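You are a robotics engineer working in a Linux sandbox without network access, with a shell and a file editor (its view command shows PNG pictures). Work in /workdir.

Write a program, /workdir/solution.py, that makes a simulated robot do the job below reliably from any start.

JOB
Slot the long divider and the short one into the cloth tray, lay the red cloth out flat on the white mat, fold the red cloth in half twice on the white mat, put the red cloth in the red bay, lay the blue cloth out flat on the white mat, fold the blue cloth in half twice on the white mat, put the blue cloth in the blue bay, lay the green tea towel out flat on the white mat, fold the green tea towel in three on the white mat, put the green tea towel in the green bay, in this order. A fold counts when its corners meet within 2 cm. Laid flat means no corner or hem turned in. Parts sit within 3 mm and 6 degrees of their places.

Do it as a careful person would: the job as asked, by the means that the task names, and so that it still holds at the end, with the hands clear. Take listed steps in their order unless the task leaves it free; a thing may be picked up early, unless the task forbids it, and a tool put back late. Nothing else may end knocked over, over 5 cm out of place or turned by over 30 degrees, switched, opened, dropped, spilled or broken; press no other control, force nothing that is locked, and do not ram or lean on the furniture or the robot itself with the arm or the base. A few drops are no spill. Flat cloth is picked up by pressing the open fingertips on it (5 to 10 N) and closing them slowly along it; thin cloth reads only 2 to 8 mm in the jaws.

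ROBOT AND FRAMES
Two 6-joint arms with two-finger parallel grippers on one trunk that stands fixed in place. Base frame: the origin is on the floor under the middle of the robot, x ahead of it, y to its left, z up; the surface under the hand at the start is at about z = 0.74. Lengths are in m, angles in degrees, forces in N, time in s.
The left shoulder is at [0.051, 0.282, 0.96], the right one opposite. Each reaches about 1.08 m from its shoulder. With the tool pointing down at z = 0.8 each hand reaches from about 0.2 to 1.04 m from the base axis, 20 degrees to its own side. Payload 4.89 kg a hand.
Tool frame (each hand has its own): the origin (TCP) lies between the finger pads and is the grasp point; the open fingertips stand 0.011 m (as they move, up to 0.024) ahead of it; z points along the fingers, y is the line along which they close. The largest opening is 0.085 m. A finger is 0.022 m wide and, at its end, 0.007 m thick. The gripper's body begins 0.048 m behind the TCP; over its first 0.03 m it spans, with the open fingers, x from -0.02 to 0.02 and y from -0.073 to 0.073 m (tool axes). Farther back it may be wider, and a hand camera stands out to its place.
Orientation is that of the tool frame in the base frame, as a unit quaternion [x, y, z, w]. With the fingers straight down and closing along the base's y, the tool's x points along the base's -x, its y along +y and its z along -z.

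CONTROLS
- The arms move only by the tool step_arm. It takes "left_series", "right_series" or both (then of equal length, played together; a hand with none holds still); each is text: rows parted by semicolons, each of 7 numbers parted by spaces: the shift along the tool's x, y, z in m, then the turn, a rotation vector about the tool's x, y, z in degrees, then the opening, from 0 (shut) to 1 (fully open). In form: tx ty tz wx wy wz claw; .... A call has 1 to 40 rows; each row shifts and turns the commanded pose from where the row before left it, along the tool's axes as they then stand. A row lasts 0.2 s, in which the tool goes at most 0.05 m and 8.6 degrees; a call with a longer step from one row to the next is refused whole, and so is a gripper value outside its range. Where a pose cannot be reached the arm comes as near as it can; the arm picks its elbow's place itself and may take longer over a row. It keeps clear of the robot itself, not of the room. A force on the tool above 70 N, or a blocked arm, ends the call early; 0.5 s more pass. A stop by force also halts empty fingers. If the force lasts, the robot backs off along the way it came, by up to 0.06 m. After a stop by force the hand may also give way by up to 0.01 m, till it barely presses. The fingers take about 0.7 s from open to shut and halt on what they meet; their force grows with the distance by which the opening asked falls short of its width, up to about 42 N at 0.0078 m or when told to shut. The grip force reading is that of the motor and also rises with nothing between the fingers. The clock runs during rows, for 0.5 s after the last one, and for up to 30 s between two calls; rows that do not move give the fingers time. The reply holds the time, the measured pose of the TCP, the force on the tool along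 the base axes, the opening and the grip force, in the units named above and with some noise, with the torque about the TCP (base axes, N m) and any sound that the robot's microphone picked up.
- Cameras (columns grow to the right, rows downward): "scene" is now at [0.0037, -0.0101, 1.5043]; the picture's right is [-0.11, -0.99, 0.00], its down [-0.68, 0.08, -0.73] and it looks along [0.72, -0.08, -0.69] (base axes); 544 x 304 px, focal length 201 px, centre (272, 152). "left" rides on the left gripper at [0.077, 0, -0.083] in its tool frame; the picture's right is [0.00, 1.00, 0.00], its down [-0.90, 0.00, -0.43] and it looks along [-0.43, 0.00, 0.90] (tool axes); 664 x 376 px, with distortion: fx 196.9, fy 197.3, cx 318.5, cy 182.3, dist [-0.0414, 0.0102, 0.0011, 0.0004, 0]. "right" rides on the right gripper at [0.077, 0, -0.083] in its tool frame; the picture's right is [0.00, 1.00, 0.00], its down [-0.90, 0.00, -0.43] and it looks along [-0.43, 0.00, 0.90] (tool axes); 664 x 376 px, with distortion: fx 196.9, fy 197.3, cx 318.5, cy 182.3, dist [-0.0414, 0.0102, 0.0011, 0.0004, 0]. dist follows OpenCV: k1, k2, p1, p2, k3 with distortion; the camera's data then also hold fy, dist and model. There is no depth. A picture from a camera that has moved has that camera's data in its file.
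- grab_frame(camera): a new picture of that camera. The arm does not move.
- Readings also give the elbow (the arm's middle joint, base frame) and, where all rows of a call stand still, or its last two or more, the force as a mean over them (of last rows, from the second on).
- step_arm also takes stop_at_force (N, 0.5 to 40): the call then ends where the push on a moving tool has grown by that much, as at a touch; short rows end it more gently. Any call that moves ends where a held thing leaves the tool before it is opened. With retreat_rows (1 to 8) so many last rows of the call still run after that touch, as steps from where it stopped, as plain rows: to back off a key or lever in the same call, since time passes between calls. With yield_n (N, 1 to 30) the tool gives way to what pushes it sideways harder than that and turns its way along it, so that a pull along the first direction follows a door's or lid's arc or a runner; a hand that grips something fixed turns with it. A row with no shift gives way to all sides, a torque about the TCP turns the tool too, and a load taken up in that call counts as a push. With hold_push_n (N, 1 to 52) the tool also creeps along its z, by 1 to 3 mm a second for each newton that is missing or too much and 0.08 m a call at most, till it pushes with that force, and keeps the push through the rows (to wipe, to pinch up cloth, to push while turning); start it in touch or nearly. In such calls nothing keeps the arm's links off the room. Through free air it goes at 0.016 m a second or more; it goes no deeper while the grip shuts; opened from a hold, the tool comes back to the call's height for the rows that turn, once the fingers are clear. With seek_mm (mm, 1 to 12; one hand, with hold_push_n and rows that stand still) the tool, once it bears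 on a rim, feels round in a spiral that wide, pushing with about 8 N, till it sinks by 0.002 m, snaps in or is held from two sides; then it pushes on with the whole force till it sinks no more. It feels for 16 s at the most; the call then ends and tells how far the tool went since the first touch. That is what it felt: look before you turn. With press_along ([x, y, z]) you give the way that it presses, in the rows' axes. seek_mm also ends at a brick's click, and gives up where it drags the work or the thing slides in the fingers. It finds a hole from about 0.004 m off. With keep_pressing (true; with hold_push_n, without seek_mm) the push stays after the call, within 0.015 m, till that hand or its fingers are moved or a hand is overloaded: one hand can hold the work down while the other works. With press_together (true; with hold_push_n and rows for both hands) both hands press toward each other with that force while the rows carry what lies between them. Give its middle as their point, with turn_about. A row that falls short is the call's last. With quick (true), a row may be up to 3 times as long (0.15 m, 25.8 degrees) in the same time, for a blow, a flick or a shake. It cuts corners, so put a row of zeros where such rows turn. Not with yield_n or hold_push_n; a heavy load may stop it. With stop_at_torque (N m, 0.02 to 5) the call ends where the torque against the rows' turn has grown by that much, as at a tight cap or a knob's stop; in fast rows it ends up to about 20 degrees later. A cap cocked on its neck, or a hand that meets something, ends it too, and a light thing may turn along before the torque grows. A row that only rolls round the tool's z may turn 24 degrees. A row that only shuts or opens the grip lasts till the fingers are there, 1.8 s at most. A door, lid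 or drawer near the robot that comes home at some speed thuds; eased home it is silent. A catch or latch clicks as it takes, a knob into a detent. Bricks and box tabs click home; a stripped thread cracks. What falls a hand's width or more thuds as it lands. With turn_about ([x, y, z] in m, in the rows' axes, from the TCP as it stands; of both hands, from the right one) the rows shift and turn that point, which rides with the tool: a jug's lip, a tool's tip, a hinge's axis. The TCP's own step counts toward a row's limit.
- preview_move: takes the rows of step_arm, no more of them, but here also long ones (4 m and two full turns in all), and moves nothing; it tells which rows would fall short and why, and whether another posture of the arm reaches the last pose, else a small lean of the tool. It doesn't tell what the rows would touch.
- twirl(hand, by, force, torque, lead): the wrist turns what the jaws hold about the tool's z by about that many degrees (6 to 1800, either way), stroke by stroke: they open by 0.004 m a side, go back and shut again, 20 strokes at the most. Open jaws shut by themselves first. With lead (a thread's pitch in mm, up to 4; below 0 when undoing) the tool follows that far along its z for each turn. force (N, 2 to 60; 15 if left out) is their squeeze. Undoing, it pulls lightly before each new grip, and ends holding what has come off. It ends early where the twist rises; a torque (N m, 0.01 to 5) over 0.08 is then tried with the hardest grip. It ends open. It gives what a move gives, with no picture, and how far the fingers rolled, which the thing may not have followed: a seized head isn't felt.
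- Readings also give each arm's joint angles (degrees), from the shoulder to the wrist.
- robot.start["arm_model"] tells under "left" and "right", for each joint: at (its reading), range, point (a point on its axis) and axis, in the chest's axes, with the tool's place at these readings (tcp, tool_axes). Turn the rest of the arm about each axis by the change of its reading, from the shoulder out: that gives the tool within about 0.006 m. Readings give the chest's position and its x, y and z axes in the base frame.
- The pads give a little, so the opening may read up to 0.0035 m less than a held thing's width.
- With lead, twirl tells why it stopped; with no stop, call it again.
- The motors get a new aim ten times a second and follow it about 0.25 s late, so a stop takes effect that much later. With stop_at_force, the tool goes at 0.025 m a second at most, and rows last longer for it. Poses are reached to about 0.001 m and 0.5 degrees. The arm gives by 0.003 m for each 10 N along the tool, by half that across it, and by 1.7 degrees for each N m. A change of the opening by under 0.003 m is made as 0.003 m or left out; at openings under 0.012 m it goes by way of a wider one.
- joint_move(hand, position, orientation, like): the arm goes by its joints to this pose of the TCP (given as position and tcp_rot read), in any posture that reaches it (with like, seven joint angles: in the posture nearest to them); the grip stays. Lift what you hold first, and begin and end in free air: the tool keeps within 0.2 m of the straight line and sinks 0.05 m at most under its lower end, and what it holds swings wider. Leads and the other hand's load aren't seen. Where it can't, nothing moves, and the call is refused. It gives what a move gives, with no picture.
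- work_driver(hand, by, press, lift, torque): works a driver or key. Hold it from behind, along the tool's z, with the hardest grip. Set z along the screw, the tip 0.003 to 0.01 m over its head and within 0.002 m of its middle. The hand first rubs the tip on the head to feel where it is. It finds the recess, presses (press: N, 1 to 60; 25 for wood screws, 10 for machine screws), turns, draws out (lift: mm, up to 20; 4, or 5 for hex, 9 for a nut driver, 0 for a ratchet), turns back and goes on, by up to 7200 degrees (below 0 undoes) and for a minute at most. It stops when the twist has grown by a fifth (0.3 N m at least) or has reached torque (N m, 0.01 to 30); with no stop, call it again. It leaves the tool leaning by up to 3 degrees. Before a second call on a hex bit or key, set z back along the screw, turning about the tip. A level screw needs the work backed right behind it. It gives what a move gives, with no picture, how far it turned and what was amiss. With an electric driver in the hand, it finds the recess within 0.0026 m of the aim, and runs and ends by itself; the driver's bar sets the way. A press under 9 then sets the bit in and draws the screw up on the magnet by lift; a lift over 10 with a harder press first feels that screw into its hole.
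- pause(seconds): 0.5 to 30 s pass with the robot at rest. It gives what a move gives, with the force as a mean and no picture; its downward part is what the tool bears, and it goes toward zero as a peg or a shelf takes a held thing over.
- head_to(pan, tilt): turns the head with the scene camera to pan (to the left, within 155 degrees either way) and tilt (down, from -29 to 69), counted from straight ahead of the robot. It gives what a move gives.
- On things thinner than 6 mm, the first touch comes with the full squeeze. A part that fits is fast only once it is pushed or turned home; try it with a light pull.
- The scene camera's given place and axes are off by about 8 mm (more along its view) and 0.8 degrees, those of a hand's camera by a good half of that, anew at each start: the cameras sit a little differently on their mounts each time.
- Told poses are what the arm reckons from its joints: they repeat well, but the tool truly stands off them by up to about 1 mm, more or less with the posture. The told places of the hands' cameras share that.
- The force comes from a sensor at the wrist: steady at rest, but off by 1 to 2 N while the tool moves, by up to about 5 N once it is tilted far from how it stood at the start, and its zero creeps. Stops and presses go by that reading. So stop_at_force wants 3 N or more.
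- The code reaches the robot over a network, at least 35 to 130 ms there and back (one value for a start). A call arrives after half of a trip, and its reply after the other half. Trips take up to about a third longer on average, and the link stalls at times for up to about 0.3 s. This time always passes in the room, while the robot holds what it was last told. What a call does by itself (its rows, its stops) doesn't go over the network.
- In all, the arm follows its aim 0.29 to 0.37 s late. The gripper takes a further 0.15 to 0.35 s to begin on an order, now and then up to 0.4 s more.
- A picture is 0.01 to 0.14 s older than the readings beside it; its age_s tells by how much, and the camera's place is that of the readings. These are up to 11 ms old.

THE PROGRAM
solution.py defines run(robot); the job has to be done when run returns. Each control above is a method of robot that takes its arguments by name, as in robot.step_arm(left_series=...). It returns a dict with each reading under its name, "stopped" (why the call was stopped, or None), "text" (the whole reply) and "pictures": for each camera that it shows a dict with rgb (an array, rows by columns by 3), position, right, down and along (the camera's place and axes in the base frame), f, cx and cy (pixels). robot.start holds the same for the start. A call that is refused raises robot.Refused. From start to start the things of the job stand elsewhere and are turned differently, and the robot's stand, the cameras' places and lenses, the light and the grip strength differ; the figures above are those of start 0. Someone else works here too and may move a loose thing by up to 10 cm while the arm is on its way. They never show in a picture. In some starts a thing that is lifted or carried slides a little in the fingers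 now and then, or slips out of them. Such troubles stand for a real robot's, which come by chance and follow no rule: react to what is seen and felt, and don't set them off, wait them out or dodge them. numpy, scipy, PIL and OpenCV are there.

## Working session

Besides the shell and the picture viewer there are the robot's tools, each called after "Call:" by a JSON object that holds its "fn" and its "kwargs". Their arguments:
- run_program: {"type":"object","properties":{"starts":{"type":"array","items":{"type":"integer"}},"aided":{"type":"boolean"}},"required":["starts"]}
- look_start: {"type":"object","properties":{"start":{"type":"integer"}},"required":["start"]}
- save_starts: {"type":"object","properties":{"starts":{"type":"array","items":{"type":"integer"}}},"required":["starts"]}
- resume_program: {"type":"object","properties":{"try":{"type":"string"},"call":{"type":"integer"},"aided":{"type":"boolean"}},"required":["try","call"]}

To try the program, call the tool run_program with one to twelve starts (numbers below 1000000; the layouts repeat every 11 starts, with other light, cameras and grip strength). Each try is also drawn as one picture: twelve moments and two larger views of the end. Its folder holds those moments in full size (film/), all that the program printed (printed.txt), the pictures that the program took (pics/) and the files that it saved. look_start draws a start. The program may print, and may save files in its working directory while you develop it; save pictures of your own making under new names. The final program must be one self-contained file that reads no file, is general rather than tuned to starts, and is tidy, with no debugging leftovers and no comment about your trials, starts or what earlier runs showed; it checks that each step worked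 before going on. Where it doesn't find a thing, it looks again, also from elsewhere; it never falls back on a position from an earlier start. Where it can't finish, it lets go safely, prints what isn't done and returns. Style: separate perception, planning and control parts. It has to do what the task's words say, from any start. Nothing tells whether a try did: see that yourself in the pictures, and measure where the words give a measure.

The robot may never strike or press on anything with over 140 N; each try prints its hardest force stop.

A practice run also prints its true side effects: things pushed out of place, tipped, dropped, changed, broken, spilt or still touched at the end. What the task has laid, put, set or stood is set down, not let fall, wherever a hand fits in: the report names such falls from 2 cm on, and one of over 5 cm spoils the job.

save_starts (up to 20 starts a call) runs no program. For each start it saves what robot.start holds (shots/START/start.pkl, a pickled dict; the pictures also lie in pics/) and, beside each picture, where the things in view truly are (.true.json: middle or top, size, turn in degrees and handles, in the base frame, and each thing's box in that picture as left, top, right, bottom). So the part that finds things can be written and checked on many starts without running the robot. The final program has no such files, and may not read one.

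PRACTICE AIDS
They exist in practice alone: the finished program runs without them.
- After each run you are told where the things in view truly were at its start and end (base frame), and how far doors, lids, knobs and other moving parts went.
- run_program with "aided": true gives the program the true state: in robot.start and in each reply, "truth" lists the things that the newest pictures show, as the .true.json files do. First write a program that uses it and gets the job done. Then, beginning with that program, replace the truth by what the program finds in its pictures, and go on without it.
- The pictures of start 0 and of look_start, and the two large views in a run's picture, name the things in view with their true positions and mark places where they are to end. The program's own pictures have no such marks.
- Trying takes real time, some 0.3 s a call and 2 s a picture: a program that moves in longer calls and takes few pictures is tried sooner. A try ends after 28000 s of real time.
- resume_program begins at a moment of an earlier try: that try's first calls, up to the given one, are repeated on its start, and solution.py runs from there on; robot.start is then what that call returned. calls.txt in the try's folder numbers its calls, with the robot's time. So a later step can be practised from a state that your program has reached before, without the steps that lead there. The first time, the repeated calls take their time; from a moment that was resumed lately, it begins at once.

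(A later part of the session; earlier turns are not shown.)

```bash
cd /workdir; cat dev/p2b_cloth.py dev/p3d_strategy.py
```

```text
# --- Cloth ---------------------------------------------------------------------------

FREE_ROWS = 195     # a hand's picture shows no part of its own open gripper above this row


def unhidden(picture):
    """Where a hand's picture is not covered by its own black gripper."""
    bright = cv2.GaussianBlur(picture.rgb.max(axis=2), (0, 0), 1.0)
    tinted = np.maximum.reduce([colour_score(picture.rgb, c) for c in ("red", "green", "blue")]) > 1
    hidden = (bright < 110) & ~tinted
    hidden[:FREE_ROWS] = False
    hidden = cv2.morphologyEx(hidden.astype(np.uint8), cv2.MORPH_OPEN, np.ones((5, 5), np.uint8))
    return cv2.dilate(hidden, np.ones((7, 7), np.uint8)) == 0


def colour_map(pictures, colour, grid, z):
    """The colour's score on a level plane: the least of the pictures that show a place, 0 where none does."""
    points = grid.points(z)
    scores = [np.where(p.sample(unhidden(p), points) > 0.99, p.sample(colour_score(p.rgb, colour), points), np.inf)
              for p in pictures]
    score = np.min(scores, axis=0)
    return np.where(np.isfinite(score), score, 0.0), np.isfinite(score)


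@dataclass
class Vertex:
    """A place where an outline turns left, by so many degrees."""
    index: int
    at: np.ndarray
    turn: float

    @property
    def likeness(self):
        """From 0 to 1, how likely it is one of the cloth's own corners."""
        return float(np.interp(self.turn, [30, 45, 70, 110], [0.1, 0.3, 0.8, 1.0]))


class Outline:
    """The outline of a cloth seen from above, as points 1 mm apart that run anticlockwise."""

    def __init__(self, mask, grid, whole):
        self.mask, self.grid, self.whole = mask, grid, whole
        contour = max(cv2.findContours(mask.astype(np.uint8), cv2.RETR_EXTERNAL, cv2.CHAIN_APPROX_NONE)[0], key=len)
        points = ndimage.gaussian_filter1d(grid.to_world(contour[:, 0]), 1.5, axis=0, mode="wrap")
        if cv2.contourArea(points.astype(np.float32), oriented=True) < 0:
            points = points[::-1]
        points = np.vstack([points, points[:1]])
        run = np.r_[0, np.cumsum(np.linalg.norm(np.diff(points, axis=0), axis=1))]
        marks = np.arange(0, run[-1], 0.001)
        self.points = np.stack([np.interp(marks, run, points[:, k]) for k in (0, 1)], -1)
        self.area = float(mask.sum()) * grid.cell ** 2
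        self.centre = grid.to_world(np.argwhere(mask).mean(axis=0)[::-1])

    def point(self, index):
        return self.points[index % len(self.points)]

    def stretch(self, first, last):
        """The points from one index to another, going round."""
        return self.point(first + np.arange((last - first) % len(self.points) + 1))

    def nearest(self, xy):
        return self.points[np.argmin(np.linalg.norm(self.points - xy, axis=1))]

    def covers(self, xy):
        return self.grid.pick(self.mask, xy)

    def inner(self, depth):
        """Places 4 mm apart that lie at least this deep inside, or else the deepest."""
        deep = ndimage.distance_transform_edt(self.mask)[::4, ::4] * self.grid.cell
        return self.grid.to_world(4 * np.argwhere(deep >= min(depth, deep.max()))[:, ::-1])

    def vertices(self):
        def turning(step):
            ahead, behind = ((way * (np.roll(self.points, -way * step, axis=0) - self.points)) @ [1, 1j] for way in (1, -1))
            return np.angle(ahead / behind, deg=True)

        wide = turning(22)
        sharp = wide + 0.5 * turning(9)
        peaks = (sharp == ndimage.maximum_filter1d(sharp, 41, mode="wrap")) & (wide > 28)
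        return [Vertex(int(k), self.points[k], float(wide[k])) for k in np.flatnonzero(peaks)]

    def box(self):
        """The corners, anticlockwise, of the smallest rectangle round the outline."""
        corners = cv2.boxPoints(cv2.minAreaRect(self.points.astype(np.float32) * 1000)).astype(float) / 1000
        return corners if left_of(corners[1] - corners[0]) @ (corners[2] - corners[1]) > 0 else corners[::-1]

    def quad(self):
        """The four corners, anticlockwise, of the straight-sided shape that fits the outline best."""
        corners = self.box()
        for _ in range(2):
            along = unit(np.roll(corners, -1, axis=0) - corners)
            nearest = np.argmin([abs((self.points - c) @ left_of(u)) for c, u in zip(corners, along)], axis=0)
            lines = []
            for k in range(4):
                part = self.points[nearest == k]
                part = part[len(part) // 10:] if len(part) > 10 else corners[[k, (k + 1) % 4]]
                fit = cv2.fitLine((part * 1000).astype(np.float32), cv2.DIST_HUBER, 0, 0.01, 0.01)[:, 0].astype(float)
                lines.append((fit[2:] / 1000, fit[:2] if abs(fit[:2] @ along[k]) > 0.9 else along[k]))
            corners = np.array([p + u * ((q - p) @ left_of(v)) / (u @ left_of(v))
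                                for (p, u), (q, v) in zip(lines[-1:] + lines[:-1], lines)])
        return corners


def find_outline(pictures, colour, near, z, shun=None):
    """The largest patch of this colour around a place, leaving out the places that shun tells; None if there is none."""
    grid = Grid(near, 0.3, 0.001)
    score, seen = colour_map(pictures, colour, grid, z)
    mask = score > 1
    if shun is not None:
        mask &= ~shun(grid.points(z))
    mask = cv2.morphologyEx(mask.astype(np.uint8), cv2.MORPH_CLOSE, np.ones((3, 3), np.uint8))
    labels, count = ndimage.label(ndimage.binary_fill_holes(mask))
    if count == 0:
        return None
    index = np.arange(1, count + 1)
    areas = ndimage.sum(mask, labels, index) * grid.cell ** 2
    away = np.linalg.norm(np.array(ndimage.center_of_mass(labels > 0, labels, index)) - grid.count / 2, axis=1) * grid.cell
    best = int(np.argmax(areas * np.exp(-(away / 0.2) ** 2)))
    if areas[best] < 0.003:
        return None
    mask = labels == best + 1
    seen[[0, -1]] = seen[:, [0, -1]] = False
    rim = cv2.dilate(mask.astype(np.uint8), np.ones((5, 5), np.uint8)) > 0
    return Outline(mask, grid, whole=(rim & ~mask & ~seen).sum() < 25)


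def side_lengths(corners):
    return np.linalg.norm(np.roll(corners, -1, axis=0) - corners, axis=1)


def long_side_first(corners):
    return np.roll(corners, -int(side_lengths(corners) @ [1, -1, 1, -1] < 0), axis=0)


def facing_first(corners, direction):
    """The corners, anticlockwise, beginning with the side that faces this way."""
    sides = unit(np.roll(corners, -1, axis=0) - corners)
    return np.roll(corners, -int(np.argmax(sides @ left_of(direction))), axis=0)


def near_side_first(corners):
    """The corners in the order near left, near right, far right, far left."""
    return facing_first(corners, heading(180))


def undrooped(corners, depths):
    """The corners, near side first, of a cloth whose left and right sides are this long, as if its near end did not droop."""
    corners = near_side_first(corners)
    far = corners[[3, 2]]
    return np.vstack([far + unit(corners[:2] - far) * depths[:, None], corners[2:]])


def as_drooping(outline, corners):
    """Undrooped corners, with the near ones drawn in by most of what the hem beside them is seen to lack.

    Fingers that scoop up a drooping hem get that much less of it.
    """
    drawn = corners.copy()
    for k, inward in enumerate((-1, 1)):
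        seen = [outline.points[abs(outline.points[:, 1] - corners[k, 1] - inward * aside) < 0.002, 0].min(initial=np.inf)
                for aside in (0.01, 0.018, 0.026)]
        drawn[k, 0] += 0.8 * np.clip(np.subtract(seen, corners[k, 0]), -0.005, 0.02).mean()
    return drawn


def long_bearing(corners):
    a, b, c, d = long_side_first(corners)
    return bearing(b - a + c - d)


@dataclass
class Flaw:
    """A place where a nearly flat cloth falls short of its rectangle by depth: a corner or hem is turned in, or pleated."""
    kind: str
    at: np.ndarray
    outward: np.ndarray
    depth: float


def find_flaws(outline, size, leeway=0.0):
    """The flaws of a cloth that should lie as a rectangle of this size (long, short)."""
    box, full, flaws = long_side_first(outline.box()), np.tile(size, 2), []
    along = unit(np.roll(box, -1, axis=0) - box)
    tips = outline.points[np.argmax(outline.points @ (np.roll(along, 1, axis=0) - along).T, axis=0)]
    sides = along * full[:, None]
    misses = box.mean(axis=0) + (np.roll(sides, 1, axis=0) - sides) / 2 - tips
    short = full - side_lengths(tips) > 0.02 + leeway
    for k, (tip, miss) in enumerate(zip(tips, misses)):
        if any(short[side] and length(miss) > 0.7 * length(misses[other]) for side, other in ((k - 1, k - 1), (k, k - 3))):
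            flaws.append(Flaw("corner", tip, unit(miss), length(miss)))
        marks = np.linspace(tip, tips[k - 3], 13)[2:-2]
        dents = [length(mark - outline.nearest(mark)) * (not outline.covers(mark)) for mark in marks]
        if max(dents) > 0.009 + leeway:
            flaws.append(Flaw("hem", outline.nearest(marks[np.argmax(dents)]), -left_of(along[k]), max(dents)))
    return flaws


def lies_as(outline, size, over):
    """Whether a cloth covers a rectangle of this size (long, short) and nothing sticks out by more than over."""
    excess = side_lengths(long_side_first(outline.box()))[:2] - size
    return excess.max() < over and excess.min() > -0.02 and outline.area > 0.86 * size[0] * size[1]


# --- Spreading -----------------------------------------------------------------------

NEARLY_FLAT, FLAT = 0.78, 0.93      # shares of a cloth's area that its outline covers
HEM_DRAWS = {0: 0.0, 25: 0.7, -25: 0.7, -90: 0.9, 90: 1.0, 180: 1.0}
CORNER_DRAWS = {-90: 0.0, -60: 0.3, -120: 0.3, 90: 0.5, 0: 0.8}


@dataclass
class Turnover:
    """A cloth is taken by the faces of the hem that looks this way, and is laid out upside down."""
    facing: np.ndarray


class Spreading:
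    """Chooses, round by round, what is done next to a cloth that does not yet lie flat in its place."""

    def __init__(self, planner, cloth, chance):
        self.planner, self.cloth, self.chance = planner, cloth, chance
        self.history = []       # how open the cloth lay in each round
        self.stale = 0          # rounds since it last lay more open
        self.set_down = []      # where the hands last let go of it
        self.missed = []        # where pinches have caught nothing since then
        self.layered = False    # whether a hand then held several layers
        self.remedies = 0       # how many remedies were tried on its flaws since they last grew less
        self.flawed = np.inf    # the summed depth of those flaws
        self.shifts = 0

    def lifted(self, places, layered):
        self.set_down, self.layered = places, layered
        self.missed, self.remedies, self.flawed, self.shifts = [], 0, np.inf, 0

    def next_step(self, outline, others):
        """A Move, Turnover, Comb or Slide, or None if the cloth lies flat on the mat; others are the things to keep clear of."""
        cloth, planner, openness = self.cloth, self.planner, self.cloth.openness(outline)
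        self.stale = 0 if openness > max(self.history[-3:], default=0.0) + 0.03 else self.stale + 1
        self.history.append(openness)
        corners = outline.quad()
        askew, centre = planner.askew(corners, cloth), planner.place_for(cloth)
        if openness < NEARLY_FLAT:
            return self.lift(outline, others)
        if abs(askew) > 30 and not cloth.square:
            return planner.shifting(corners, centre, askew) or self.lift(outline, others)
        leeway = np.interp(sum(past > FLAT - 0.03 for past in self.history), [10, 28], [0, 0.005])
        flaws = find_flaws(outline, cloth.size, leeway)
        if flaws or openness < FLAT - 4 * leeway:
            return self.remedy(outline, flaws) or self.lift(outline, others)
        if planner.bench.on_mat(outline.points, 0.002 + 0.003 * self.shifts).all():
            return None
        self.shifts += 1
        return self.shifts < 4 and planner.shifting(corners, centre, askew) or self.lift(outline, others)

    def remedy(self, outline, flaws):
        """The next way to undo the deepest flaw that pinches no new crease into the cloth, or None."""
        flawed = sum(flaw.depth for flaw in flaws)
        if flawed < self.flawed - 0.012:
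            self.remedies, self.flawed = 0, flawed
        for remedy in self.order()[self.remedies:] if flaws else ():
            self.remedies += 1
            if step := remedy(outline, sorted(flaws, key=lambda flaw: -flaw.depth)):
                return step
        return None

    def order(self):
        return self.turnover, self.overhang, self.comb, self.turnover

    def turnover(self, outline, flaws):
        """The Turnover by the soundest hem that lets the deepest flaw trail over the table's edge, or None."""
        corners, options = outline.quad(), []
        for side, end in zip(corners, np.roll(corners, -1, axis=0)):
            facing = -left_of(unit(end - side))
            spin = abs(wrap(bearing(facing) - 180))
            leads = [unit(flaw.at - outline.centre) @ facing for flaw in flaws]
            held = max(flaw.depth * (lead > 0.3) for flaw, lead in zip(flaws, leads))
            if leads[0] < -0.3 and held < 0.026 and (self.cloth.square or spin < 35):
                options.append((held / 0.015 + spin / 180, Turnover(facing)))
        return min(options, key=lambda option: option[0])[1] if options else None

    def overhang(self, outline, flaws):
        return self.planner.overhanging(outline.quad(), self.cloth, flaws[0])

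    def comb(self, outline, flaws):
        return self.planner.combing(outline, flaws[0])

    def holds(self, outline, others):
        """The holds worth trying; the longer the cloth has not opened, the more chance has a say in their promise."""
        cloth, openness = self.cloth, self.history[-1]
        heaped = openness < 0.33 or not self.planner.bench.on_mat(outline.centre, 0.02)
        pinch = DEEP_PINCH if len(self.missed) > 1 else HEM_PINCH
        if self.layered and self.stale and not self.missed and self.chance.random() < 0.5:
            pinch = TOP_PINCH
        holds = corner_holds(outline, cloth, 1.0 if heaped else 0.02 * (1 + self.stale * (openness < NEARLY_FLAT)))
        holds += hem_holds(outline, cloth, pinch) if self.set_down or not heaped else []
        for hold in holds:
            def among(places):
                return [any(length(place - other) < 0.04 for other in places) for place in hold.places]

            hold.promise *= 0.15 ** all(among(self.set_down)) * 0.5 ** sum(among(self.missed))
            room = min(length(place - other.nearest(place)) for place in hold.places for other in others)
            hold.promise *= np.interp(room, [0.0, 0.03, 0.055], [0.002, 0.02, 1.0])
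            hold.promise *= 0.5 if openness > NEARLY_FLAT and hold.drop > cloth.size[1] else 1.0
            hold.promise *= np.exp(self.chance.normal(0, 0.1 + 0.1 * min(self.stale, 8)))
        return sorted(holds, key=lambda hold: -hold.promise)

    def courses(self, hold, outline):
        draws = HEM_DRAWS if hold.kind == "hem" else CORNER_DRAWS
        return list(self.planner.laying(hold, outline.centre, self.planner.place_for(self.cloth), draws))

    def lift(self, outline, others):
        """The Move that promises most for lifting the cloth and laying it out anew."""
        best, worth = None, 0.0
        for hold in self.holds(outline, others):
            if hold.promise <= worth:
                break
            move = self.planner.fit(hold, self.courses(hold, outline), tries=2)
            if move and hold.promise * np.exp(-0.3 * move.cost) > worth:
                best, worth = move, hold.promise * np.exp(-0.3 * move.cost)
        if best is None:
            raise Setback(f"no hold on the {self.cloth.name} is within reach")
        return best
```

```bash
cd /workdir; cat dev/x25.py dev/x26.py dev/x21.py dev/x22.py dev/xc.py dev/xv.py; cat dev/devlib.py dev/dbg.py
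```

```text
def _peek(K,r,move,layers):
    for s in move.approach[0]:
        K.hands.look(s)
    t=truth(CUR[0].name)
    if t:
        c=np.array(t['own_corners']); out=[]
        for s in move.approach[0]:
            P=K.hands.pose(s); l=P.inverse()@c; k=np.argsort(np.linalg.norm(l,axis=1))[:1+(layers==2)]
            out.append((s[0],k.tolist(),[mm(v-[0,0,finger_reach(0)]) for v in l[k]]))
        log('  HELD',out); ev('held',colour=CUR[0].colour,layers=layers,sides=list(move.approach[0]))
around(ClothHands,'scoop',after=_peek)
def run(robot):
    W=resumed(robot,'041_start0'); C=CL['green']; W.expected=W.bench.mat; H=W.hands
    try:
        W.fold(C,W.find(C))
    except Exception: log(traceback.format_exc())
    log('real',time.time()-_T0)
SRC='031_start7'
def run(robot):
    W=resumed(robot,SRC); C=CL['red']; W.expected=W.bench.mat
    try:
        W.mover.rest('left'); W.tray.look(['red','blue','green'])
        W.turn_over(C,W.find(C),heading(180)); W.expected=W.bench.mat
        W.stow(C,W.fold(C,W.find(C)))
    except Exception: log(traceback.format_exc())
    log('real',time.time()-_T0)
CAP[0]=1500
def _itw(W,cloth,outline,other):
    return np.linalg.norm(other.points-(W.bench.mat+[0.01,0.042]),axis=1).min()<0.215 and cloth.openness(outline)>0.5
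ClothHandler.in_the_way=_itw
def run(robot):
    try:
        hands=Hands(robot); _H[0]=hands; chest=np.array(robot.start["chest position"])
        mover=Mover(hands,Reach({side:ArmModel(robot.start["arm_model"][side],chest) for side in SIDES}))
        bench=survey(hands,mover); tray=Tray(mover,bench); tray.look(list(BAYS),(0,80,-80))
        W=ClothHandler(hands,mover,bench,tray); G=CL['green']; W.waiting=[G,CL['red'],CL['blue']]
        W.put_away(G)
    except Exception: log(traceback.format_exc())
    log('real',time.time()-_T0)
CAP[0]=4300

# variants under test
def _order(S):
    if S.remedies==0 or not hasattr(S,'_o'): S._o=pick(0,0,1) if S.cloth.square else 0
    return [(S.turnover,S.overhang,S.turnover,S.comb),(S.overhang,S.turnover,S.turnover,S.comb)][S._o] if S.cloth.square else (S.turnover,S.overhang,S.comb,S.turnover)
Spreading.order=_order

import os
CL={c.colour:c for c in CLOTHS}
CUR=[CLOTHS[0]]; VAR={}; CAP=[1e9]
RNG=np.random.default_rng(int.from_bytes(os.urandom(4),'little'))
def pick(*a): return a[int(RNG.integers(len(a)))]
class TimeUp(Exception): pass
def around(cls,name,before=None,after=None):
    f=getattr(cls,name)
    def g(self,*a,**k):
        if before: before(self,*a,**k)
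        r=f(self,*a,**k)
        if after: after(self,r,*a,**k)
        return r
    setattr(cls,name,g)
def resumed(robot,src,waiting=None):
    import glob
    H=Hands(robot); _H[0]=H; st=robot.start
    reach=Reach({h:ArmModel(st['arm_model'][h],np.array(st['chest position'])) for h in SIDES})
    for s in SIDES: H.mount[s]=Pose(*pickle.load(open(sorted(glob.glob(f'/workdir/runs/{src}/g*_{s}.pkl'))[-1],'rb'))['mount'])
    my=[-.08,-.13,-.18,-.08,-.03,-.08,-.28,-.08,-.03,-.38,-.08][int(src.split('start')[1])%11]
    reach.wall_y=my-0.56; bench=Bench(np.array([0.74,my]),0.0,np.array([0.29,0.38]),0.742,0.572); M=Mover(H,reach)
    W=ClothHandler(H,M,bench,Tray(M,bench))
    if waiting: W.waiting=[CL[c] for c in waiting]
    return W
_SEEN=[None,None]
def picture(W,o,text,marks=(),lines=(),half=0.22):
    g=Grid(o.centre,half,0.001); pic=W.pictures[-1]; im=pic.sample(pic.rgb,g.points(0.745)); im=(255*(np.clip(im,0,255)/255)**0.75).astype(np.uint8)[...,::-1].copy()
    P=lambda q:tuple(int(v) for v in g.to_pixels(q)); t=truth(CUR[0].name)
    cv2.polylines(im,[g.to_pixels(o.points).astype(np.int32)],True,(0,255,255),1)
    if t:
        for q in t['own_corners']: cv2.circle(im,P(q),3,(0,255,0),-1)
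    for q in marks: cv2.circle(im,P(q),9,(255,200,0),2)
    for a,b in lines: cv2.arrowedLine(im,P(a),P(b),(255,255,255),2,tipLength=0.15)
    text=f"{_N[0]} {t['lies_open'] if t else ''}/{CUR[0].openness(o):.2f} {text}"
    cv2.putText(im,text,(3,im.shape[0]-8),0,0.75,(0,0,0),4); cv2.putText(im,text,(3,im.shape[0]-8),0,0.75,(255,255,255),2)
    cv2.imwrite(f'd{_N[0]:04d}.png',im)
def mm(v): return np.round(np.asarray(v)*1000).astype(int).tolist()
def gaps():
    t=truth(CUR[0].name)
    if not t: return ''
    c=np.array(t['own_corners']); return f"true {mm(side_lengths(c))} z {mm(c[:,2]-0.742)} top {mm(t['top_z']-0.742)}"
def _found(W,o,cloth,layers=1):
    _SEEN[:]=[W,o]; CUR[0]=cloth; t=truth(cloth.name); ev('view',colour=cloth.colour,area=cloth.openness(o),points=o.points[::3])
    log('  VIEW',cloth.colour,t and t['lies_open'],f'{cloth.openness(o):.2f}','at',mm(o.centre-W.bench.mat),'box',mm(side_lengths(long_side_first(o.box()))[:2]),round(wrap(long_bearing(o.box()),180)),gaps(),f'T{time.time()-_T0:.0f}')
    picture(W,o,'')
    if layers>1 and cloth.square: corners_log(o,f'L{layers}')
    elif layers>1: towel_log(o,'L3')
    if time.time()-_T0>CAP[0]: raise TimeUp
around(ClothHandler,'find',after=_found)
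_tp=[0]
def sspin(s):
    ps=[next(iter(q.values())) for q in s.path]; return sum(wrap(bearing(b.R[:,0])-bearing(a.R[:,0])) for a,b in zip(ps,ps[1:]))
def _planned(S,step,o,others):
    W=_SEEN[0]; fl=find_flaws(o,S.cloth.size) if S.history[-1]>NEARLY_FLAT else []; ft=[(f.kind[0],round(bearing(f.outward)),mm(f.depth)) for f in fl]; dt=f'{time.process_time()-_tp[0]:.1f}s'
    if isinstance(step,Move):
        h=step.hold; sp=step.course.fall[-1].spin; dr=round(bearing(step.course.fall[-1].middle-step.course.fall[-2].middle)); flip=abs(wrap(bearing(h.outward)+sp-dr))>90
        pn={0.015:'',0.03:'top',0.028:'deep',0.026:''}[h.pinch.inset]
        text=f"{h.kind[0]}{pn} {h.promise:.2f} d{dr}{'F'*int(flip)} s{sp:.0f}"; picture(W,o,text,h.places)
        ev('plan',what='lift',kind=h.kind,places=h.places,pinch=pn,draw=dr,spin=sp,flip=flip,var=dict(VAR),flaws=ft,colour=S.cloth.colour)
        log('  PLAN lift',text,'cost',round(step.cost,2),'span',mm(step.rig.span),'pitch',[round(length(yaw_and_tilt(p.R)[1])) for p in step.rig.spots.values()],VAR,'stale',S.stale,ft,dt)
    elif isinstance(step,Comb):
        a=step.spots[step.sweeper].p; picture(W,o,'comb',[step.spots[other_side(step.sweeper)].p],[(a,a+step.stroke)])
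        ev('plan',what='comb',flaws=ft,dir=round(bearing(step.stroke)),colour=S.cloth.colour); log('  PLAN comb',round(bearing(step.stroke)),ft,dt)
    elif isinstance(step,Slide):
        ps=[next(iter(q.values())) for q in step.path]; spin=sspin(step)
        what='overhang' if min(p.p[0] for p in ps[1:])<min(ps[-1].p[0],ps[0].p[0])-0.03 else 'shift'
        picture(W,o,f'{what} {spin:.0f}',[p.p for p in step.path[0].values()]); ev('plan',what=what,flaws=ft,spin=spin,colour=S.cloth.colour); log('  PLAN',what,round(spin),ft,dt)
    elif isinstance(step,Turnover):
        picture(W,o,'over',[o.centre+0.1*step.facing]); ev('plan',what='over',flaws=ft,facing=step.facing,colour=S.cloth.colour); log('  PLAN over',round(bearing(step.facing)),ft,dt)
    else: picture(W,o,'FLAT'); ev('flat',colour=S.cloth.colour); log('  FLAT',S.cloth.colour,len(S.history),ft)
around(Spreading,'next_step',lambda *a:_tp.__setitem__(0,time.process_time()),_planned)
def _pinched(K,ok,move,pin=None):
    ev('pinch',ok=ok,kind=move.hold.kind); log('    pinch',move.hold.kind,{s[0]:round(K.hands.opening(s)*1000,1) for s in move.rig.spots},'' if ok else 'MISSED')
around(ClothHands,'pinch',after=_pinched)
around(ClothHands,'stretch',after=lambda K,rig,move,widest:log('    stretch',mm([move.rig.span,rig.span,widest.span]),{s[0]:round(K.hands.opening(s)*1000,1) for s in SIDES}))
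around(ClothHands,'follow',after=lambda K,r,path,speed:(r and K.holding(path[0])) or log('    LOST',{s[0]:round(K.hands.opening(s)*1000,1) for s in path[0]}))
def _course(tag):
    def f(K,move,pin=None):
        W,o=_SEEN; last=move.course.fall[-1]
        log('  PLAN',tag if not pin else 'part',move.hold.kind,list(move.rig.spots),'cost',round(move.cost,2),'pitch',[round(length(yaw_and_tilt(p.R)[1])) for p in move.rig.spots.values()],'end',last.middle,round(last.spin))
        ev('plan',what=tag if not pin else 'part',colour=CUR[0].colour)
        if tag=='fold' or pin: picture(W,o,tag if not pin else 'part',list(move.hold.places)+[p.p for p in (pin or {}).values()],[(move.hold.middle,last.middle)])
    return f
around(ClothHands,'part',_course('part'))
def corners_log(o,tag):
    t=truth(CUR[0].name)
    if not t or not o: return
    c=np.array(t['own_corners']); d=c[:,None]-c[None]; D2=np.linalg.norm(d[...,:2],axis=2); D3=np.linalg.norm(d,axis=2); q=o.box(); s=''
    for p in c:
        j=np.argmin(np.linalg.norm(q-p[:2],axis=1)); u=unit(q[(j+1)%4]-q[j]); v=unit(q[j-1]-q[j])
        if abs(u[0])<0.7: u,v=v,u
        s+=f' [{(p[:2]-q[j])@u*1000:.0f} {(p[:2]-q[j])@v*1000:.0f} z{1000*(p[2]-0.742):.0f}]'
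    m=D2<0.11; log('  RES',tag,CUR[0].colour,_N[0],'max2',mm(D2[m].max()),'max3',mm(D3[m].max()),s,'box',mm(side_lengths(long_side_first(q))[:2]))
def towel_log(o,tag):
    t=truth(CUR[0].name)
    if not t or not o: return
    c=np.array(t['own_corners']); q=long_side_first(o.box()); s=''
    for p in c:
        j=np.argmin(np.linalg.norm(q-p[:2],axis=1)); u=unit(q[(j+1)%4]-q[j]); v=unit(q[j-1]-q[j])
        if j%2==0: u,v=v,u
        s+=f' [{(p[:2]-q[j])@u*1000:.0f} {(p[:2]-q[j])@v*1000:.0f} z{1000*(p[2]-0.742):.0f}]'
    log('  RES',tag,'green',_N[0],'sides',mm(side_lengths(c[:,:2])),s,'box',mm(side_lengths(q)[:2]))
_HELD=[None]
def _holding(K,r,sides,layers=1):
    if _HELD[0]=='armed': _HELD[0]=[round(K.hands.opening(s)*1000,1) for s in sides]
around(ClothHands,'holding',after=_holding)
def _scoop(K,ok,move,layers):
    log('  SCOOP',layers,_HELD[0],'ok' if ok else 'MISSED'); ev('scoop',ok=ok,layers=layers,held=_HELD[0],colour=CUR[0].colour,rows=len(move.course))
def _scoop0(K,move,layers):
    _HELD[0]='armed'
    log('  PLAN edge',{s[0]:(round(float(np.degrees(np.arcsin(-p.R[2,2])))),round(bearing(p.R[:,2]))) for s,p in move.scoop[-1].items()},'end',{s[0]:(p.p,round(float(np.degrees(np.arccos(-p.R[2,2])))),round(bearing(p.R[:,2]))) for s,p in move.course[-1].items()})
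around(ClothHands,'scoop_and_lay',_scoop0,_scoop)
around(ClothHands,'slide',lambda K,s:log('  PLAN slide',list(s.path[0]),round(sspin(s)),mm(s.end)))
def _bay(W,o,cloth):
    ev('bay',colour=cloth.colour); b=W.tray.bay(cloth.colour); t=truth('cloth tray')
    if o: picture(W,o,'bay'); log('  BAY',cloth.colour,lies_in_bay(o,cloth,b),'at',mm(o.centre-b.p[:2]),'box',mm(side_lengths(long_side_first(o.box()))[:2]),round(wrap(long_bearing(o.box()),90)),f'area {o.area/np.prod(cloth.folded.size):.2f}',gaps(),'tray err',t and mm(W.tray.pose.p[:2]-t['centre'][:2]))
    else: log('  BAY none')
    (corners_log if cloth.square else towel_log)(o,'bay')
around(ClothHandler,'look_into_bay',after=_bay)
around(ClothHandler,'regroup',lambda W,s:log('  SETBACK',s))
around(ClothHandler,'put_away',after=lambda W,r,c:log('  DONE',c.colour,W.rounds,f'T{time.time()-_T0:.0f}'))
around(DividerHandler,'slot',after=lambda P,r,D:log('  DONE',D.name,truth(D.name) and (truth(D.name)['centre'],truth(D.name)['yaw']),f'T{time.time()-_T0:.0f}'))
DividerHandler.note=lambda self,tag,D,pose,*rest:tag in('setback','tray moved') and log('  DIV',tag,D.name,*rest)
_run0=run
def run(robot):
    try: _run0(robot)
    except Exception: log(traceback.format_exc())
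    log('real',time.time()-_T0)

# ---- development only ----
import time, pickle, traceback
np.set_printoptions(precision=3,suppress=True,linewidth=200)
_LOG=[None]; _N=[0]; _T0=time.time(); _H=[None]
def log(*a):
    if _LOG[0] is None: _LOG[0]=open('log.txt','w')
    print(*a,file=_LOG[0],flush=True)
_call0=Hands.call
_ARMS={}
def _gap(H):
    if not _ARMS: _ARMS.update({h:ArmModel(H.robot.start['arm_model'][h],np.array(H.robot.start['chest position'])) for h in SIDES})
    a,b=(_ARMS[h].posture(H.pose(h)) for h in SIDES); d=np.linalg.norm(a.balls[:,None]-b.balls[None],axis=2)-a.radii[:,None]-b.radii[None]
    return f"GAP {d.min():.3f} {tuple(int(i) for i in np.unravel_index(d.argmin(),d.shape))}" if d.min()<0.04 else ''
_EV=[None]
def ev(name_,**k):
    if _EV[0] is None: _EV[0]=open('events.pkl','wb')
    pickle.dump(dict(k,ev=name_,n=_N[0],poses={h:(p.p,p.R) for h,p in _H[0].poses().items()},open={h:_H[0].opening(h) for h in SIDES},truth=_H[0].state.get('truth')),_EV[0]); _EV[0].flush()
def _call(self,control,**k):
    _H[0]=self
    t=time.time(); c=self.state['clock']; r=_call0(self,control,**k); _N[0]+=1
    s=self.state
    extra=[l for l in r['text'].split('\n') if not l.startswith(('clock','left_','right_','chest','head','left joints','right joints','taken','hardest','stops so'))]
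    log(f"[{_N[0]}] {control} {k.get('camera','')} {time.time()-t:.0f}s t={s['clock']}",
        *[f"{h[0]}:{np.array(s[h+'_position'])} o={s[h+'_opening']} F={s[h+'_force']}" for h in SIDES if h+'_series' in k],' | '.join(extra)[:230],_gap(self))
    if control=='grab_frame':
        d=dict(r['pictures'][k['camera']]); rgb=d.pop('rgb')
        cv2.imwrite(f"g{_N[0]:04d}_{k['camera']}.png",rgb[...,::-1])
        m=self.mount.get(k['camera'])
        pickle.dump(dict(cam=d,truth=r.get('truth'),mount=None if m is None else (m.p,m.R),state={a:b for a,b in s.items() if a.startswith(SIDES)}),open(f"g{_N[0]:04d}_{k['camera']}.pkl",'wb'))
    return r
Hands.call=_call
def truth(name):
    for t in _H[0].state.get('truth') or []:
        if t['name'].startswith(name) and 'bay' not in t['name'].replace(name,'') and 'gun' not in t['name']: return t
def show(name,tag=''):
    t=truth(name); ev(tag,colour=name)
    if t is None: return
    c=np.array(t['own_corners']); log('    *',tag,name,'open',t['lies_open'],c.tolist(),'sides',np.linalg.norm(c-np.roll(c,-1,0),axis=1),'top',t['top_z'])
    return c
```

```bash
cd /workdir; cat dev/p4_ctl.py dev/p4b_mover.py dev/p6_job.py; sed -n 1,30p dev/p0_head.py
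```

```text
# ======================================================================================
# Control
# ======================================================================================

ROW_SHIFT, ROW_TURN, ROW_TIME, MAX_ROWS = 0.048, 8.4, 0.2, 40
ARM_STIFFNESS = 3300.0      # N for each m that the tool is pressed down


def claws(sides, claw):
    """The leg of a move that brings the fingers of these hands to an opening."""
    return {side + "_claw": claw for side in sides}


class Hands:
    """The two arms: turns poses into rows, plays them and keeps the newest readings."""

    def __init__(self, robot):
        self.robot = robot
        self.state = dict(robot.start)
        self.claw = {s: min(1.0, self.opening(s) / MAX_OPENING) for s in SIDES}
        self.mount = {s: None for s in SIDES}

    def pose(self, side):
        return Pose(np.array(self.state[side + "_position"], float),
                    Rotation.from_quat(self.state[side + "_tcp_rot"]).as_matrix())

    def poses(self):
        return {side: self.pose(side) for side in SIDES}

    def opening(self, side):
        return float(self.state[side + "_opening"])

    def force(self, side):
        return np.array(self.state[side + "_force"], float)

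    def torque(self, side):
        return np.array(self.state[side + "_ft_torque"], float)

    def call(self, control, **arguments):
        try:
            reply = getattr(self.robot, control)(**arguments)
        except self.robot.Refused as refusal:
            raise Setback(f"the robot refused a move: {refusal}") from None
        self.state.update(reply)
        return reply

    def look(self, camera):
        return Picture(self.call("grab_frame", camera=camera)["pictures"][camera], self.mount.get(camera))

    def wait(self, seconds):
        self.call("pause", seconds=seconds)

    def play(self, tracks, **options):
        """Plays, for each hand, a list of (pose, claw) with one entry a row; returns why it stopped, or None."""
        rows = {}
        for side, track in tracks.items():
            here, rows[side] = self.pose(side), []
            for pose, claw in track:
                step = here.inverse() @ pose
                spin = Rotation.from_matrix(step.R).as_rotvec(degrees=True)
                rows[side].append(" ".join(f"{v:.5f}" for v in (*step.p, *spin, np.clip(claw, 0, 1))))
                here = pose
        count = len(next(iter(rows.values())))
        for first in range(0, count, MAX_ROWS):
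            series = {side + "_series": "; ".join(r[first:first + MAX_ROWS]) for side, r in rows.items()}
            reply = self.call("step_arm", **series, **options)
            for side, track in tracks.items():
                self.claw[side] = track[min(first + MAX_ROWS, count) - 1][1]
            if reply["stopped"]:
                return reply["stopped"]
        return None

    def move(self, *legs, **options):
        """Moves through legs; each is a dict of a pose and a claw ("left", "left_claw", ...), "speed" or "rows"."""
        sides = [s for s in SIDES if any(s in leg or s + "_claw" in leg for leg in legs)]
        here = {s: (self.pose(s), self.claw[s]) for s in sides}
        tracks = {s: [] for s in sides}
        stride = 2.9 if options.get("quick") else 1.0
        for leg in legs:
            goal = {s: (leg.get(s, here[s][0]), leg.get(s + "_claw", here[s][1])) for s in sides}
            shift = min(ROW_SHIFT * stride, leg.get("speed", 1.0) * ROW_TIME)
            count = max(leg.get("rows", 1), *(int(np.ceil(max(
                length(goal[s][0].p - here[s][0].p) / shift,
                here[s][0].angle_to(goal[s][0]) / (ROW_TURN * stride)))) for s in sides))
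            for s in sides:
                (a, claw_a), (b, claw_b) = here[s], goal[s]
                tracks[s] += [(a.towards(b, k / count), claw_a + (claw_b - claw_a) * k / count)
                              for k in range(1, count + 1)]
            here = goal
        return self.play(tracks, **options)

    def nudge(self, steps, **options):
        """Plays, for each hand, rows of (shift in the base frame, claw), counted from the commanded pose."""
        tracks = {}
        for side, rows in steps.items():
            shifts = np.cumsum([shift for shift, _ in rows], axis=0)
            tracks[side] = [(self.pose(side).shifted(shift), claw) for shift, (_, claw) in zip(shifts, rows)]
        return self.play(tracks, **options)


class Mover:
    """Planned motion of the hands through free air."""

    def __init__(self, hands, reach):
        self.hands, self.reach = hands, reach

    def legs(self, goal, start=None, **extra):
        points = self.reach.route(start or self.hands.poses(), goal)
        if points is None:
            raise Setback("there is no free way for the hands")
        return [dict(point, **extra) for point in points]

    def go(self, goal, settle=False, **extra):
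        stopped = self.hands.move(*self.legs(goal, **extra), *[dict(rows=2)] * settle)
        if stopped:
            raise Setback(f"a move was cut short: {stopped}")

    def rest(self, *sides):
        self.go({side: self.reach.rest_pose(side) for side in sides})

    def look_at(self, side, target, bearings, **how):
        """A list with a picture of the target from this hand, or an empty one if it has no place to look from."""
        pose = self.reach.viewpoint(side, target, bearings, self.hands.pose(other_side(side)), **how)
        if pose is None:
            return []
        self.go({side: pose}, settle=True, **{side + "_claw": 1.0})
        return [self.hands.look(side)]

    def touch(self, spots, claw, slack=0.0):
        """Brings the fingertips down on their spots, whose height may be off by slack; returns how hard each hand then presses."""
        hands, still = self.hands, np.zeros(3)
        above = {s: self.reach.lean(s, pose.backed(0.05).raised(0.04), 0.004) or pose.backed(0.05) for s, pose in spots.items()}
        if len(spots) == 1:
            self.rest(other_side(*spots))
        hands.move(*self.legs(above, **claws(spots, claw)), {s: p.backed(0.05) for s, p in spots.items()},
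                   dict({s: p.raised(0.012 + slack) for s, p in spots.items()}, speed=0.12), dict(rows=4))
        zero = {s: hands.force(s)[2] for s in spots}
        sink = {s: spots[s].p - hands.pose(s).p + (slack + 0.0001) * UP for s in spots}
        for _ in range(5 + int(2000 * slack)):
            hands.nudge({s: [(0.7 * sink[s], claw), (0.3 * sink[s], claw)] + [(still, claw)] * 3 for s in spots})
            push = {s: hands.force(s)[2] - zero[s] for s in spots}
            sink = {s: -0.001 * UP * (push[s] < 1.0) for s in spots}
            if min(push.values()) >= 1.0:
                break
        return push


def mat_views(hands, mover, bench):
    """Pictures of the mat from several sides and heights, for each hand."""
    reach, views = mover.reach, {side: [] for side in SIDES}
    mover.rest("left")
    for side in SIDES[::-1]:
        base = reach.arms[side].base[:2]
        out = unit(bench.mat - base)
        radius = min(length(bench.mat - base) - 0.02, 0.82)
        for yaw, height, tilt, back, aside in ((-115, 0.30, 0, 0, 0), (-45, 0.13, 0, 0, -0.12), (-20, 0.15, 0, 0, 0.12),
                                               (20, 0.26, 28, 0.1, 0), (115, 0.2, 0, 0, 0)):
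            place = at_height(base + (radius - back) * out + [0, aside], bench.mat_z + height)
            pose = reach.lean(side, Pose(place, tilted(reach.outward(side, place) + yaw, tilt * out)))
            if pose:
                mover.go({side: pose}, settle=True, **{side + "_claw": 1.0})
                views[side].append(hands.look(side))
        mover.rest(side)
    return views


def survey(hands, mover):
    """Finds the mat from high above, then calibrates the hands' cameras on it; returns the Bench."""
    for aside in (None, 0.0, -0.12, 0.12):
        if aside is not None:
            mover.go({side: Pose(np.array([0.55, aside + y, 1.1]), tool_down(0)) for side, y in zip(SIDES, (0.15, -0.2))})
        bench = find_mat([hands.look(side) for side in SIDES])
        if bench is None:
            continue
        mover.reach.wall_y = bench.mat[1] - WALL_FROM_MAT
        mounts, bench, misfit = calibrate(mat_views(hands, mover, bench), bench)
        if misfit < 0.001:
            hands.mount = mounts
            mover.reach.wall_y = bench.mat[1] - WALL_FROM_MAT
            return bench
    raise Setback("the white mat was not found")


# ======================================================================================
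# The job
# ======================================================================================

def run(robot):
    hands = Hands(robot)
    chest = np.array(robot.start["chest position"])
    mover = Mover(hands, Reach({side: ArmModel(robot.start["arm_model"][side], chest) for side in SIDES}))
    to_do = [f"slot in the {divider.name}" for divider in DIVIDERS]
    to_do += [f"lay out, fold and stow the {cloth.name}" for cloth in CLOTHS]
    try:
        bench = survey(hands, mover)
        tray = Tray(mover, bench)
        dividers, cloths = DividerHandler(hands, mover, bench, tray), ClothHandler(hands, mover, bench, tray)
        for divider in DIVIDERS:
            dividers.slot(divider)
            to_do.pop(0)
        for cloth in CLOTHS:
            cloths.put_away(cloth)
            to_do.pop(0)
    except Setback as setback:
        print(f"Stopped because {setback}. Not done: {'; '.join(to_do)}.")
    try:
        mover.rest(*SIDES)
    except Setback as setback:
        print(f"The hands stay where they are because {setback}.")
"""Slots two dividers into a tray, then spreads, folds and stows three cloths with a two-armed robot.

The file has five parts: geometry, perception, planning, control and the job itself.
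Lengths are in metres and angles in degrees, in the robot's base frame.
"""
import itertools
from dataclasses import dataclass

import cv2
import numpy as np
from scipy import ndimage, optimize
from scipy.spatial.transform import Rotation

SIDES = ("left", "right")
UP = np.array([0.0, 0.0, 1.0])
MAX_OPENING = 0.085
CAMERA_PLACE = np.array([0.077, 0.0, -0.083])       # a hand's camera in its tool frame


class Setback(Exception):
    """A step did not work; it may be tried again."""


class Impasse(Setback):
    """A step cannot be done, and trying again would only do harm."""
```

```bash
cd /workdir; cat dev/p2d_parts.py
```

```text
# --- Tray and dividers ---------------------------------------------------------------

PLATE_HEIGHT, PLATE_THICKNESS = 0.05, 0.003
TRAY_FLOOR, TRAY_RIM, STAND_FLOOR = 0.004, 0.035, 0.006     # heights over the table
TRAY_HALF = 0.16            # from the tray's middle to its walls
LABEL_SIZE = (0.040, 0.110)
BAYS = {"red": (-0.0775, 0.08), "blue": (-0.0775, -0.08), "green": (0.0815, 0.0)}   # a label lies in each bay's middle


@dataclass
class Panel:
    """A flat rectangle of a thing, by its corners in the thing's own frame; its colour may also be "dark"."""
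    corners: np.ndarray
    colour: str
    thickness: float = 0.0

    def points(self, along, across):
        """A raster on the panel; along and across run from -1 to 1 between its edges."""
        a, b, _, d = self.corners
        return (b + d) / 2 + np.reshape(along, (1, -1, 1)) * (a - b) / 2 + np.reshape(across, (-1, 1, 1)) * (a - d) / 2


@dataclass
class Divider:
    """A plate whose x runs along it and whose z is up; seat is its place in the frame of the tray's floor."""
    name: str
    length: float
    seat: Pose

    @property
    def panel(self):
        signs = np.array([[1, 0, 1], [-1, 0, 1], [-1, 0, -1], [1, 0, -1]])
        return Panel(signs * [self.length / 2, 0, PLATE_HEIGHT / 2], "dark", PLATE_THICKNESS)


DIVIDERS = (Divider("long divider", 0.314, Pose(np.array([0.004, 0, 0.025]), turn(UP, 90))),
            Divider("short divider", 0.158, Pose(np.array([-0.0773, 0, 0.025]), np.eye(3))))


def label(colour):
    signs = np.array([[1, 1, 0], [-1, 1, 0], [-1, -1, 0], [1, -1, 0]])
    return Panel(at_height(BAYS[colour], 0) + signs * at_height(LABEL_SIZE, 0) / 2, colour)


def clear_of_fingers(picture):
    """The part of a hand's picture that its own open fingers leave free, whatever it shows."""
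    rows, columns = np.indices(picture.rgb.shape[:2])
    aside, down = abs(columns - picture.centre[0]) / picture.focal[0], (rows - picture.centre[1]) / picture.focal[1]
    return (down < 0.08) | ((down < 0.58) & ((aside < 0.18 + 0.5 * down) | (aside > 0.5 + 1.2 * down)))


def shade(picture):
    """How far each pixel is from black; a tint counts as brightness."""
    rgb = cv2.GaussianBlur(picture.rgb, (0, 0), 0.6)
    return np.where(clear_of_fingers(picture), 2.5 * rgb.max(axis=2) - 1.5 * rgb.min(axis=2) + 4, np.nan)


def face_shade(picture, panel, pose):
    face = picture.sample(shade(picture), pose @ panel.points(np.linspace(-0.8, 0.8, 25), np.linspace(-0.7, 0.7, 7)), np.nan)
    return np.nanpercentile(face, 40) if np.isfinite(face).any() else np.nan


def likeness(picture, panel, pose):
    """An image that is near 1 where the picture shows the panel's colour, less elsewhere and nan where it is hidden."""
    if panel.colour != "dark":
        return np.where(clear_of_fingers(picture), np.clip(colour_score(picture.rgb, panel.colour) / 3.5, 0, 1), np.nan)
    return 1.5 - 0.5 * shade(picture) / np.maximum(face_shade(picture, panel, pose), 34)


def sight_edge(picture, image, a, b, centre, search):
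    """Rays to where the image falls off going outward over the edge from a to b, and how many places were in view."""
    along = unit(b - a)
    spots = a + np.arange(0.007, length(b - a) - 0.006, 0.006)[:, None] * along
    outward = unit(np.cross(along, spots - picture.pose.p))
    outward *= np.sign(outward[0] @ (a - centre))
    step = length(centre - picture.pose.p) / picture.focal[0] / 3
    count = int(search / step) + 10
    points = spots[:, None] + outward[:, None] * (np.arange(-count, count + 1) * step)[None, :, None]
    profiles = np.mean([picture.sample(image, points + shift * along, np.nan) for shift in (-0.002, 0, 0.002)], axis=0)
    falls = -ndimage.gaussian_filter1d(profiles, 2.0, axis=1, order=1)
    found, shown = [], np.isfinite(profiles[:, count - 7:count + 8]).all(axis=1)
    for k in np.flatnonzero(shown):
        profile, fall = profiles[k], np.nan_to_num(falls[k])
        inside, outside = np.fmax(np.roll(profile, 6), np.roll(profile, 9)), np.roll(profile, -6)
        fits = (inside > 0.55) & (inside - outside > 0.14) & (fall > np.maximum(np.roll(fall, 1), 0)) & (fall >= np.roll(fall, -1))
        fits[:9] = fits[-9:] = False
        if fits.any():
            index = int(np.argmax(fits * fall / (1 + (np.arange(len(fall)) / count - 1) ** 2)))
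            found.append(unit(spots[k] + outward[k] * (peak_near(fall, index) - count) * step - picture.pose.p))
    return np.array(found), int(shown.sum())


def fit_pose(pictures, panels, pose, spread, searches=(0.012, 0.006, 0.003, 0.002)):
    """Moves a thing's pose until its panels' edges meet those in the pictures.

    spread tells how far it may shift along and turn about its own axes. Returns the pose and, for each edge,
    the share of its places in view that agree, which is nan where no picture shows it.
    """
    edges = [(panel, k) for panel in panels for k in range(4)]
    spread, x = np.r_[spread, 0.0005], np.zeros(7)       # the last number is how far blur swells the panels

    def moved(x):
        return pose @ small_pose(x * spread)

    def placed(edge, x):
        panel, k = edges[edge]
        corners = moved(x) @ panel.corners
        return corners[k], corners[(k + 1) % 4], corners.mean(axis=0), panel

    def misses(sighting, x):
        edge, eye, rays = sighting
        a, b, centre, panel = placed(edge, x)
        outward = unit(np.cross(b - a, rays))
        outward *= np.sign(outward[0] @ (a - centre))
        return outward @ (a - eye) + x[6] * spread[6] + panel.thickness / 2 * abs(outward @ unit(np.cross(b - a, centre - a)))

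    for search in searches:
        sightings, shown = [], np.zeros(len(edges))
        for picture, (number, panel) in itertools.product(pictures, enumerate(panels)):
            image = likeness(picture, panel, moved(x))
            for edge in range(4 * number, 4 * number + 4):
                rays, count = sight_edge(picture, image, *placed(edge, x)[:3], search + panel.thickness / 2)
                shown[edge] += count
                sightings += [(edge, picture.pose.p, rays)] * (len(rays) > 0)
        if not sightings:
            return pose, np.where(shown > 2, 0.0, np.nan)
        x = optimize.least_squares(lambda x: np.concatenate([misses(s, x) / (search / 4) for s in sightings] + [x]),
                                   x, loss="soft_l1", max_nfev=25).x
    agree = np.zeros(len(edges))
    for sighting in sightings:
        agree[sighting[0]] += (abs(misses(sighting, x)) < 0.9 * searches[-1]).sum()
    return moved(x), np.where(shown > 2, agree / np.maximum(shown, 1), np.nan)


def best_matches(layers, grid, shapes, yaws, count=1):
    """(place, yaw) of the best matches of a pattern on a grid; shapes gives its weights, a function of x and y, for each layer."""
    cells, found = Grid((0.0, 0.0), 60.5 * grid.cell, grid.cell).points(0.0)[..., :2] + grid.cell / 2, []
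    for yaw in yaws:
        x, y = np.moveaxis(cells @ turn(UP, yaw)[:2, :2], -1, 0)
        score = sum(cv2.filter2D(layer.astype(np.float32), -1, shape(x, y).astype(np.float32), borderType=cv2.BORDER_CONSTANT)
                    for layer, shape in zip(layers, shapes))
        for _ in range(count):
            _, top, _, pixel = cv2.minMaxLoc(score)
            found.append((top, grid.to_world(pixel), yaw))
            cv2.circle(score, pixel, int(0.015 / grid.cell), -1.0, -1)
    matches = []
    for _, place, yaw in sorted(found, key=lambda match: -match[0]):
        if all(length(place - other) > 0.015 or abs(wrap(yaw - was, 180)) > 12 for other, was in matches):
            matches.append((place, yaw))
    return matches[:count]


def evenly(mask):
    return mask / max(mask.sum(), 1)


def find_tray(pictures, near, colours):
    """The pose of the tray's floor from the labels of these colours, or None."""
    grid, z = Grid(near.p, 0.27, 0.003), TABLE_Z + TRAY_FLOOR
    layers = [np.clip(colour_map(pictures, colour, grid, z)[0], 0, 2) for colour in colours]

    def shape(middle):
        def weights(x, y):
            beyond = np.maximum(abs(x - middle[0]) - LABEL_SIZE[0] / 2, abs(y - middle[1]) - LABEL_SIZE[1] / 2)
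            return evenly(beyond < 0) - evenly((beyond > 0) & (beyond < 0.015))
        return weights

    (place, yaw), = best_matches(layers, grid, [shape(BAYS[c]) for c in colours], bearing(near.R[:, 0]) + np.arange(-30, 31, 3))
    pose, agree = fit_pose(pictures, [label(c) for c in colours], Pose(at_height(place, z), turn(UP, yaw)),
                           [0.01, 0.01, 0.001, 0, 0, 3], (0.005, 0.003, 0.002))
    return Pose(at_height(pose.p, z), turn(UP, bearing(pose.R[:, 0]))) if (agree > 0.6).sum() > 1.5 * len(colours) else None


def tray_is_at(picture, tray):
    """Whether the labels that a picture shows lie where this pose of the tray has them."""
    seen, agree = fit_pose([picture], [label(c) for c in BAYS], tray, [0.005, 0.005, 0, 0, 0, 2], (0.004, 0.002))
    return (agree > 0.6).sum() >= 4 and length(seen.p - tray.p) < 0.003 and seen.angle_to(tray) < 1.2


def divider_guesses(pictures, divider, near, half, lying):
    """Rough poses for a standing or a lying divider within half of a place."""
    grid, end = Grid(near, half + divider.length / 2, 0.003), divider.length / 2
    images = [np.clip((135 - shade(p)) / 55, 0, 1) for p in pictures]

    def dark_at(heights):
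        samples = np.array([p.sample(image, grid.points(TABLE_Z + z), np.nan) for p, image in zip(pictures, images) for z in heights])
        return np.nansum(samples, axis=0) / (np.isfinite(samples).sum(axis=0) + 0.2 * len(heights))

    def band(x, y, along, across):
        return evenly((abs(x) >= along[0]) & (abs(x) < along[1]) & (abs(y) >= across[0]) & (abs(y) < across[1]))

    def plate(width):
        return lambda x, y: band(x, y, (0, end), (0, width)) - 0.6 * band(x, y, (end + 0.004, end + 0.022), (0, width))

    if lying:
        layers = [dark_at((0.008,))] * 2
        shapes = [plate(0.02), lambda x, y: -0.8 * band(x, y, (0, end), (0.029, 0.045))]
    else:
        layers = [dark_at((0.024, 0.034, 0.044)), dark_at((0.062, 0.068))]
        shapes = [plate(0.003), lambda x, y: -0.7 * band(x, y, (0, end), (0, 0.003))]
    return [Pose(at_height(place, TABLE_Z + (0.008 if lying else 0.028)), turn(UP, yaw) @ turn([1, 0, 0], 90 * lying))
            for place, yaw in best_matches(layers, grid, shapes, np.arange(0, 180, 3), count=3)]


def find_divider(pictures, divider, near, half, lying):
    """The poses that fit a divider's edges, the best first, each with whether it is beyond doubt."""
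    fits = []
    for guess in divider_guesses(pictures, divider, near, half, lying):
        spread = [0.01, 0.01, 0.01, 12, 3, 5] if lying else [0.01, 0.01, 0.003, 0, 0, 3]
        pose, agree = fit_pose(pictures, [divider.panel], guess, spread, (0.012, 0.006, 0.003, 0.0025))
        top, foot, ends = np.nan_to_num([agree[0], agree[2], np.fmin(agree[1], agree[3])])
        if lying:       # the grey stand is of much the same size as a lying divider
            sure = ends > 0.25 and min(top, foot) > 0.45 and any(face_shade(p, divider.panel, pose) < 76 for p in pictures)
        else:
            sure = ends > 0.25 and top > 0.6 and abs(pose.p[2] - guess.p[2]) < 0.009
        fits.append((top + foot + np.nansum(agree[1::2]) + sure, pose, sure))
    return [(pose, sure) for score, pose, sure in sorted(fits, key=lambda fit: -fit[0]) if score > 0.6]


def ribs_down(pictures, divider, pose):
    """A lying divider's pose, turned so that the ribs at its middle, if it has any, are at its foot."""
    def unevenness(across):
        points = pose @ divider.panel.points(np.linspace(-0.1, 0.1, 33), across)
        return np.nansum([np.nan_to_num(p.sample(shade(p), points, np.nan).std(axis=1)) for p in pictures])

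    heights = np.linspace(0.35, 0.8, 6)
    return pose if unevenness(-heights) >= unevenness(heights) else pose @ Pose(np.zeros(3), turn([0, 1, 0], 180))


def shows_bare(pictures, places, divider, pose):
    """Whether the pictures show the bright table or mat at these places, apart from a divider that lies at this pose."""
    covered = (abs(pose.inverse() @ places)[:, ::2] < [divider.length / 2 + 0.006, PLATE_HEIGHT / 2 + 0.006]).all(axis=1)
    return (covered | (np.max([p.sample(p.rgb.min(axis=2), places[None])[0] for p in pictures], axis=0) > 112)).all()


def top_edge_shows(picture, divider, pose):
    """Whether a picture from close by shows a divider's dark edge where this pose has it."""
    line = pose @ divider.panel.points(np.linspace(-0.9, 0.9, 40), [0.9])
    levels = np.array([picture.sample(shade(picture), line + k * pose.R[:, 1], np.nan)[0] for k in np.arange(-6, 7) / 1000]).min(axis=0)
    return (levels > 135).sum() <= 0.35 * np.isfinite(levels).sum()


def stands_at(pictures, divider, pose):
    """Whether all of a divider's face shows darker at this pose than the tray's floor round about."""
    ratios = []
    for picture in pictures:
        face, beyond = (picture.sample(shade(picture), pose @ divider.panel.points(np.linspace(-0.8, 0.8, 30), across), np.nan)
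                        for across in (np.linspace(-0.5, 0.6, 5), np.r_[-3:-1.6:4j, 1.6:3:4j]))
        if np.isfinite(face).mean() > 0.5:
            ratios.append(np.nanpercentile(face, 80) / np.nanpercentile(beyond, 70))
    return bool(ratios) and min(ratios) < 0.72
```

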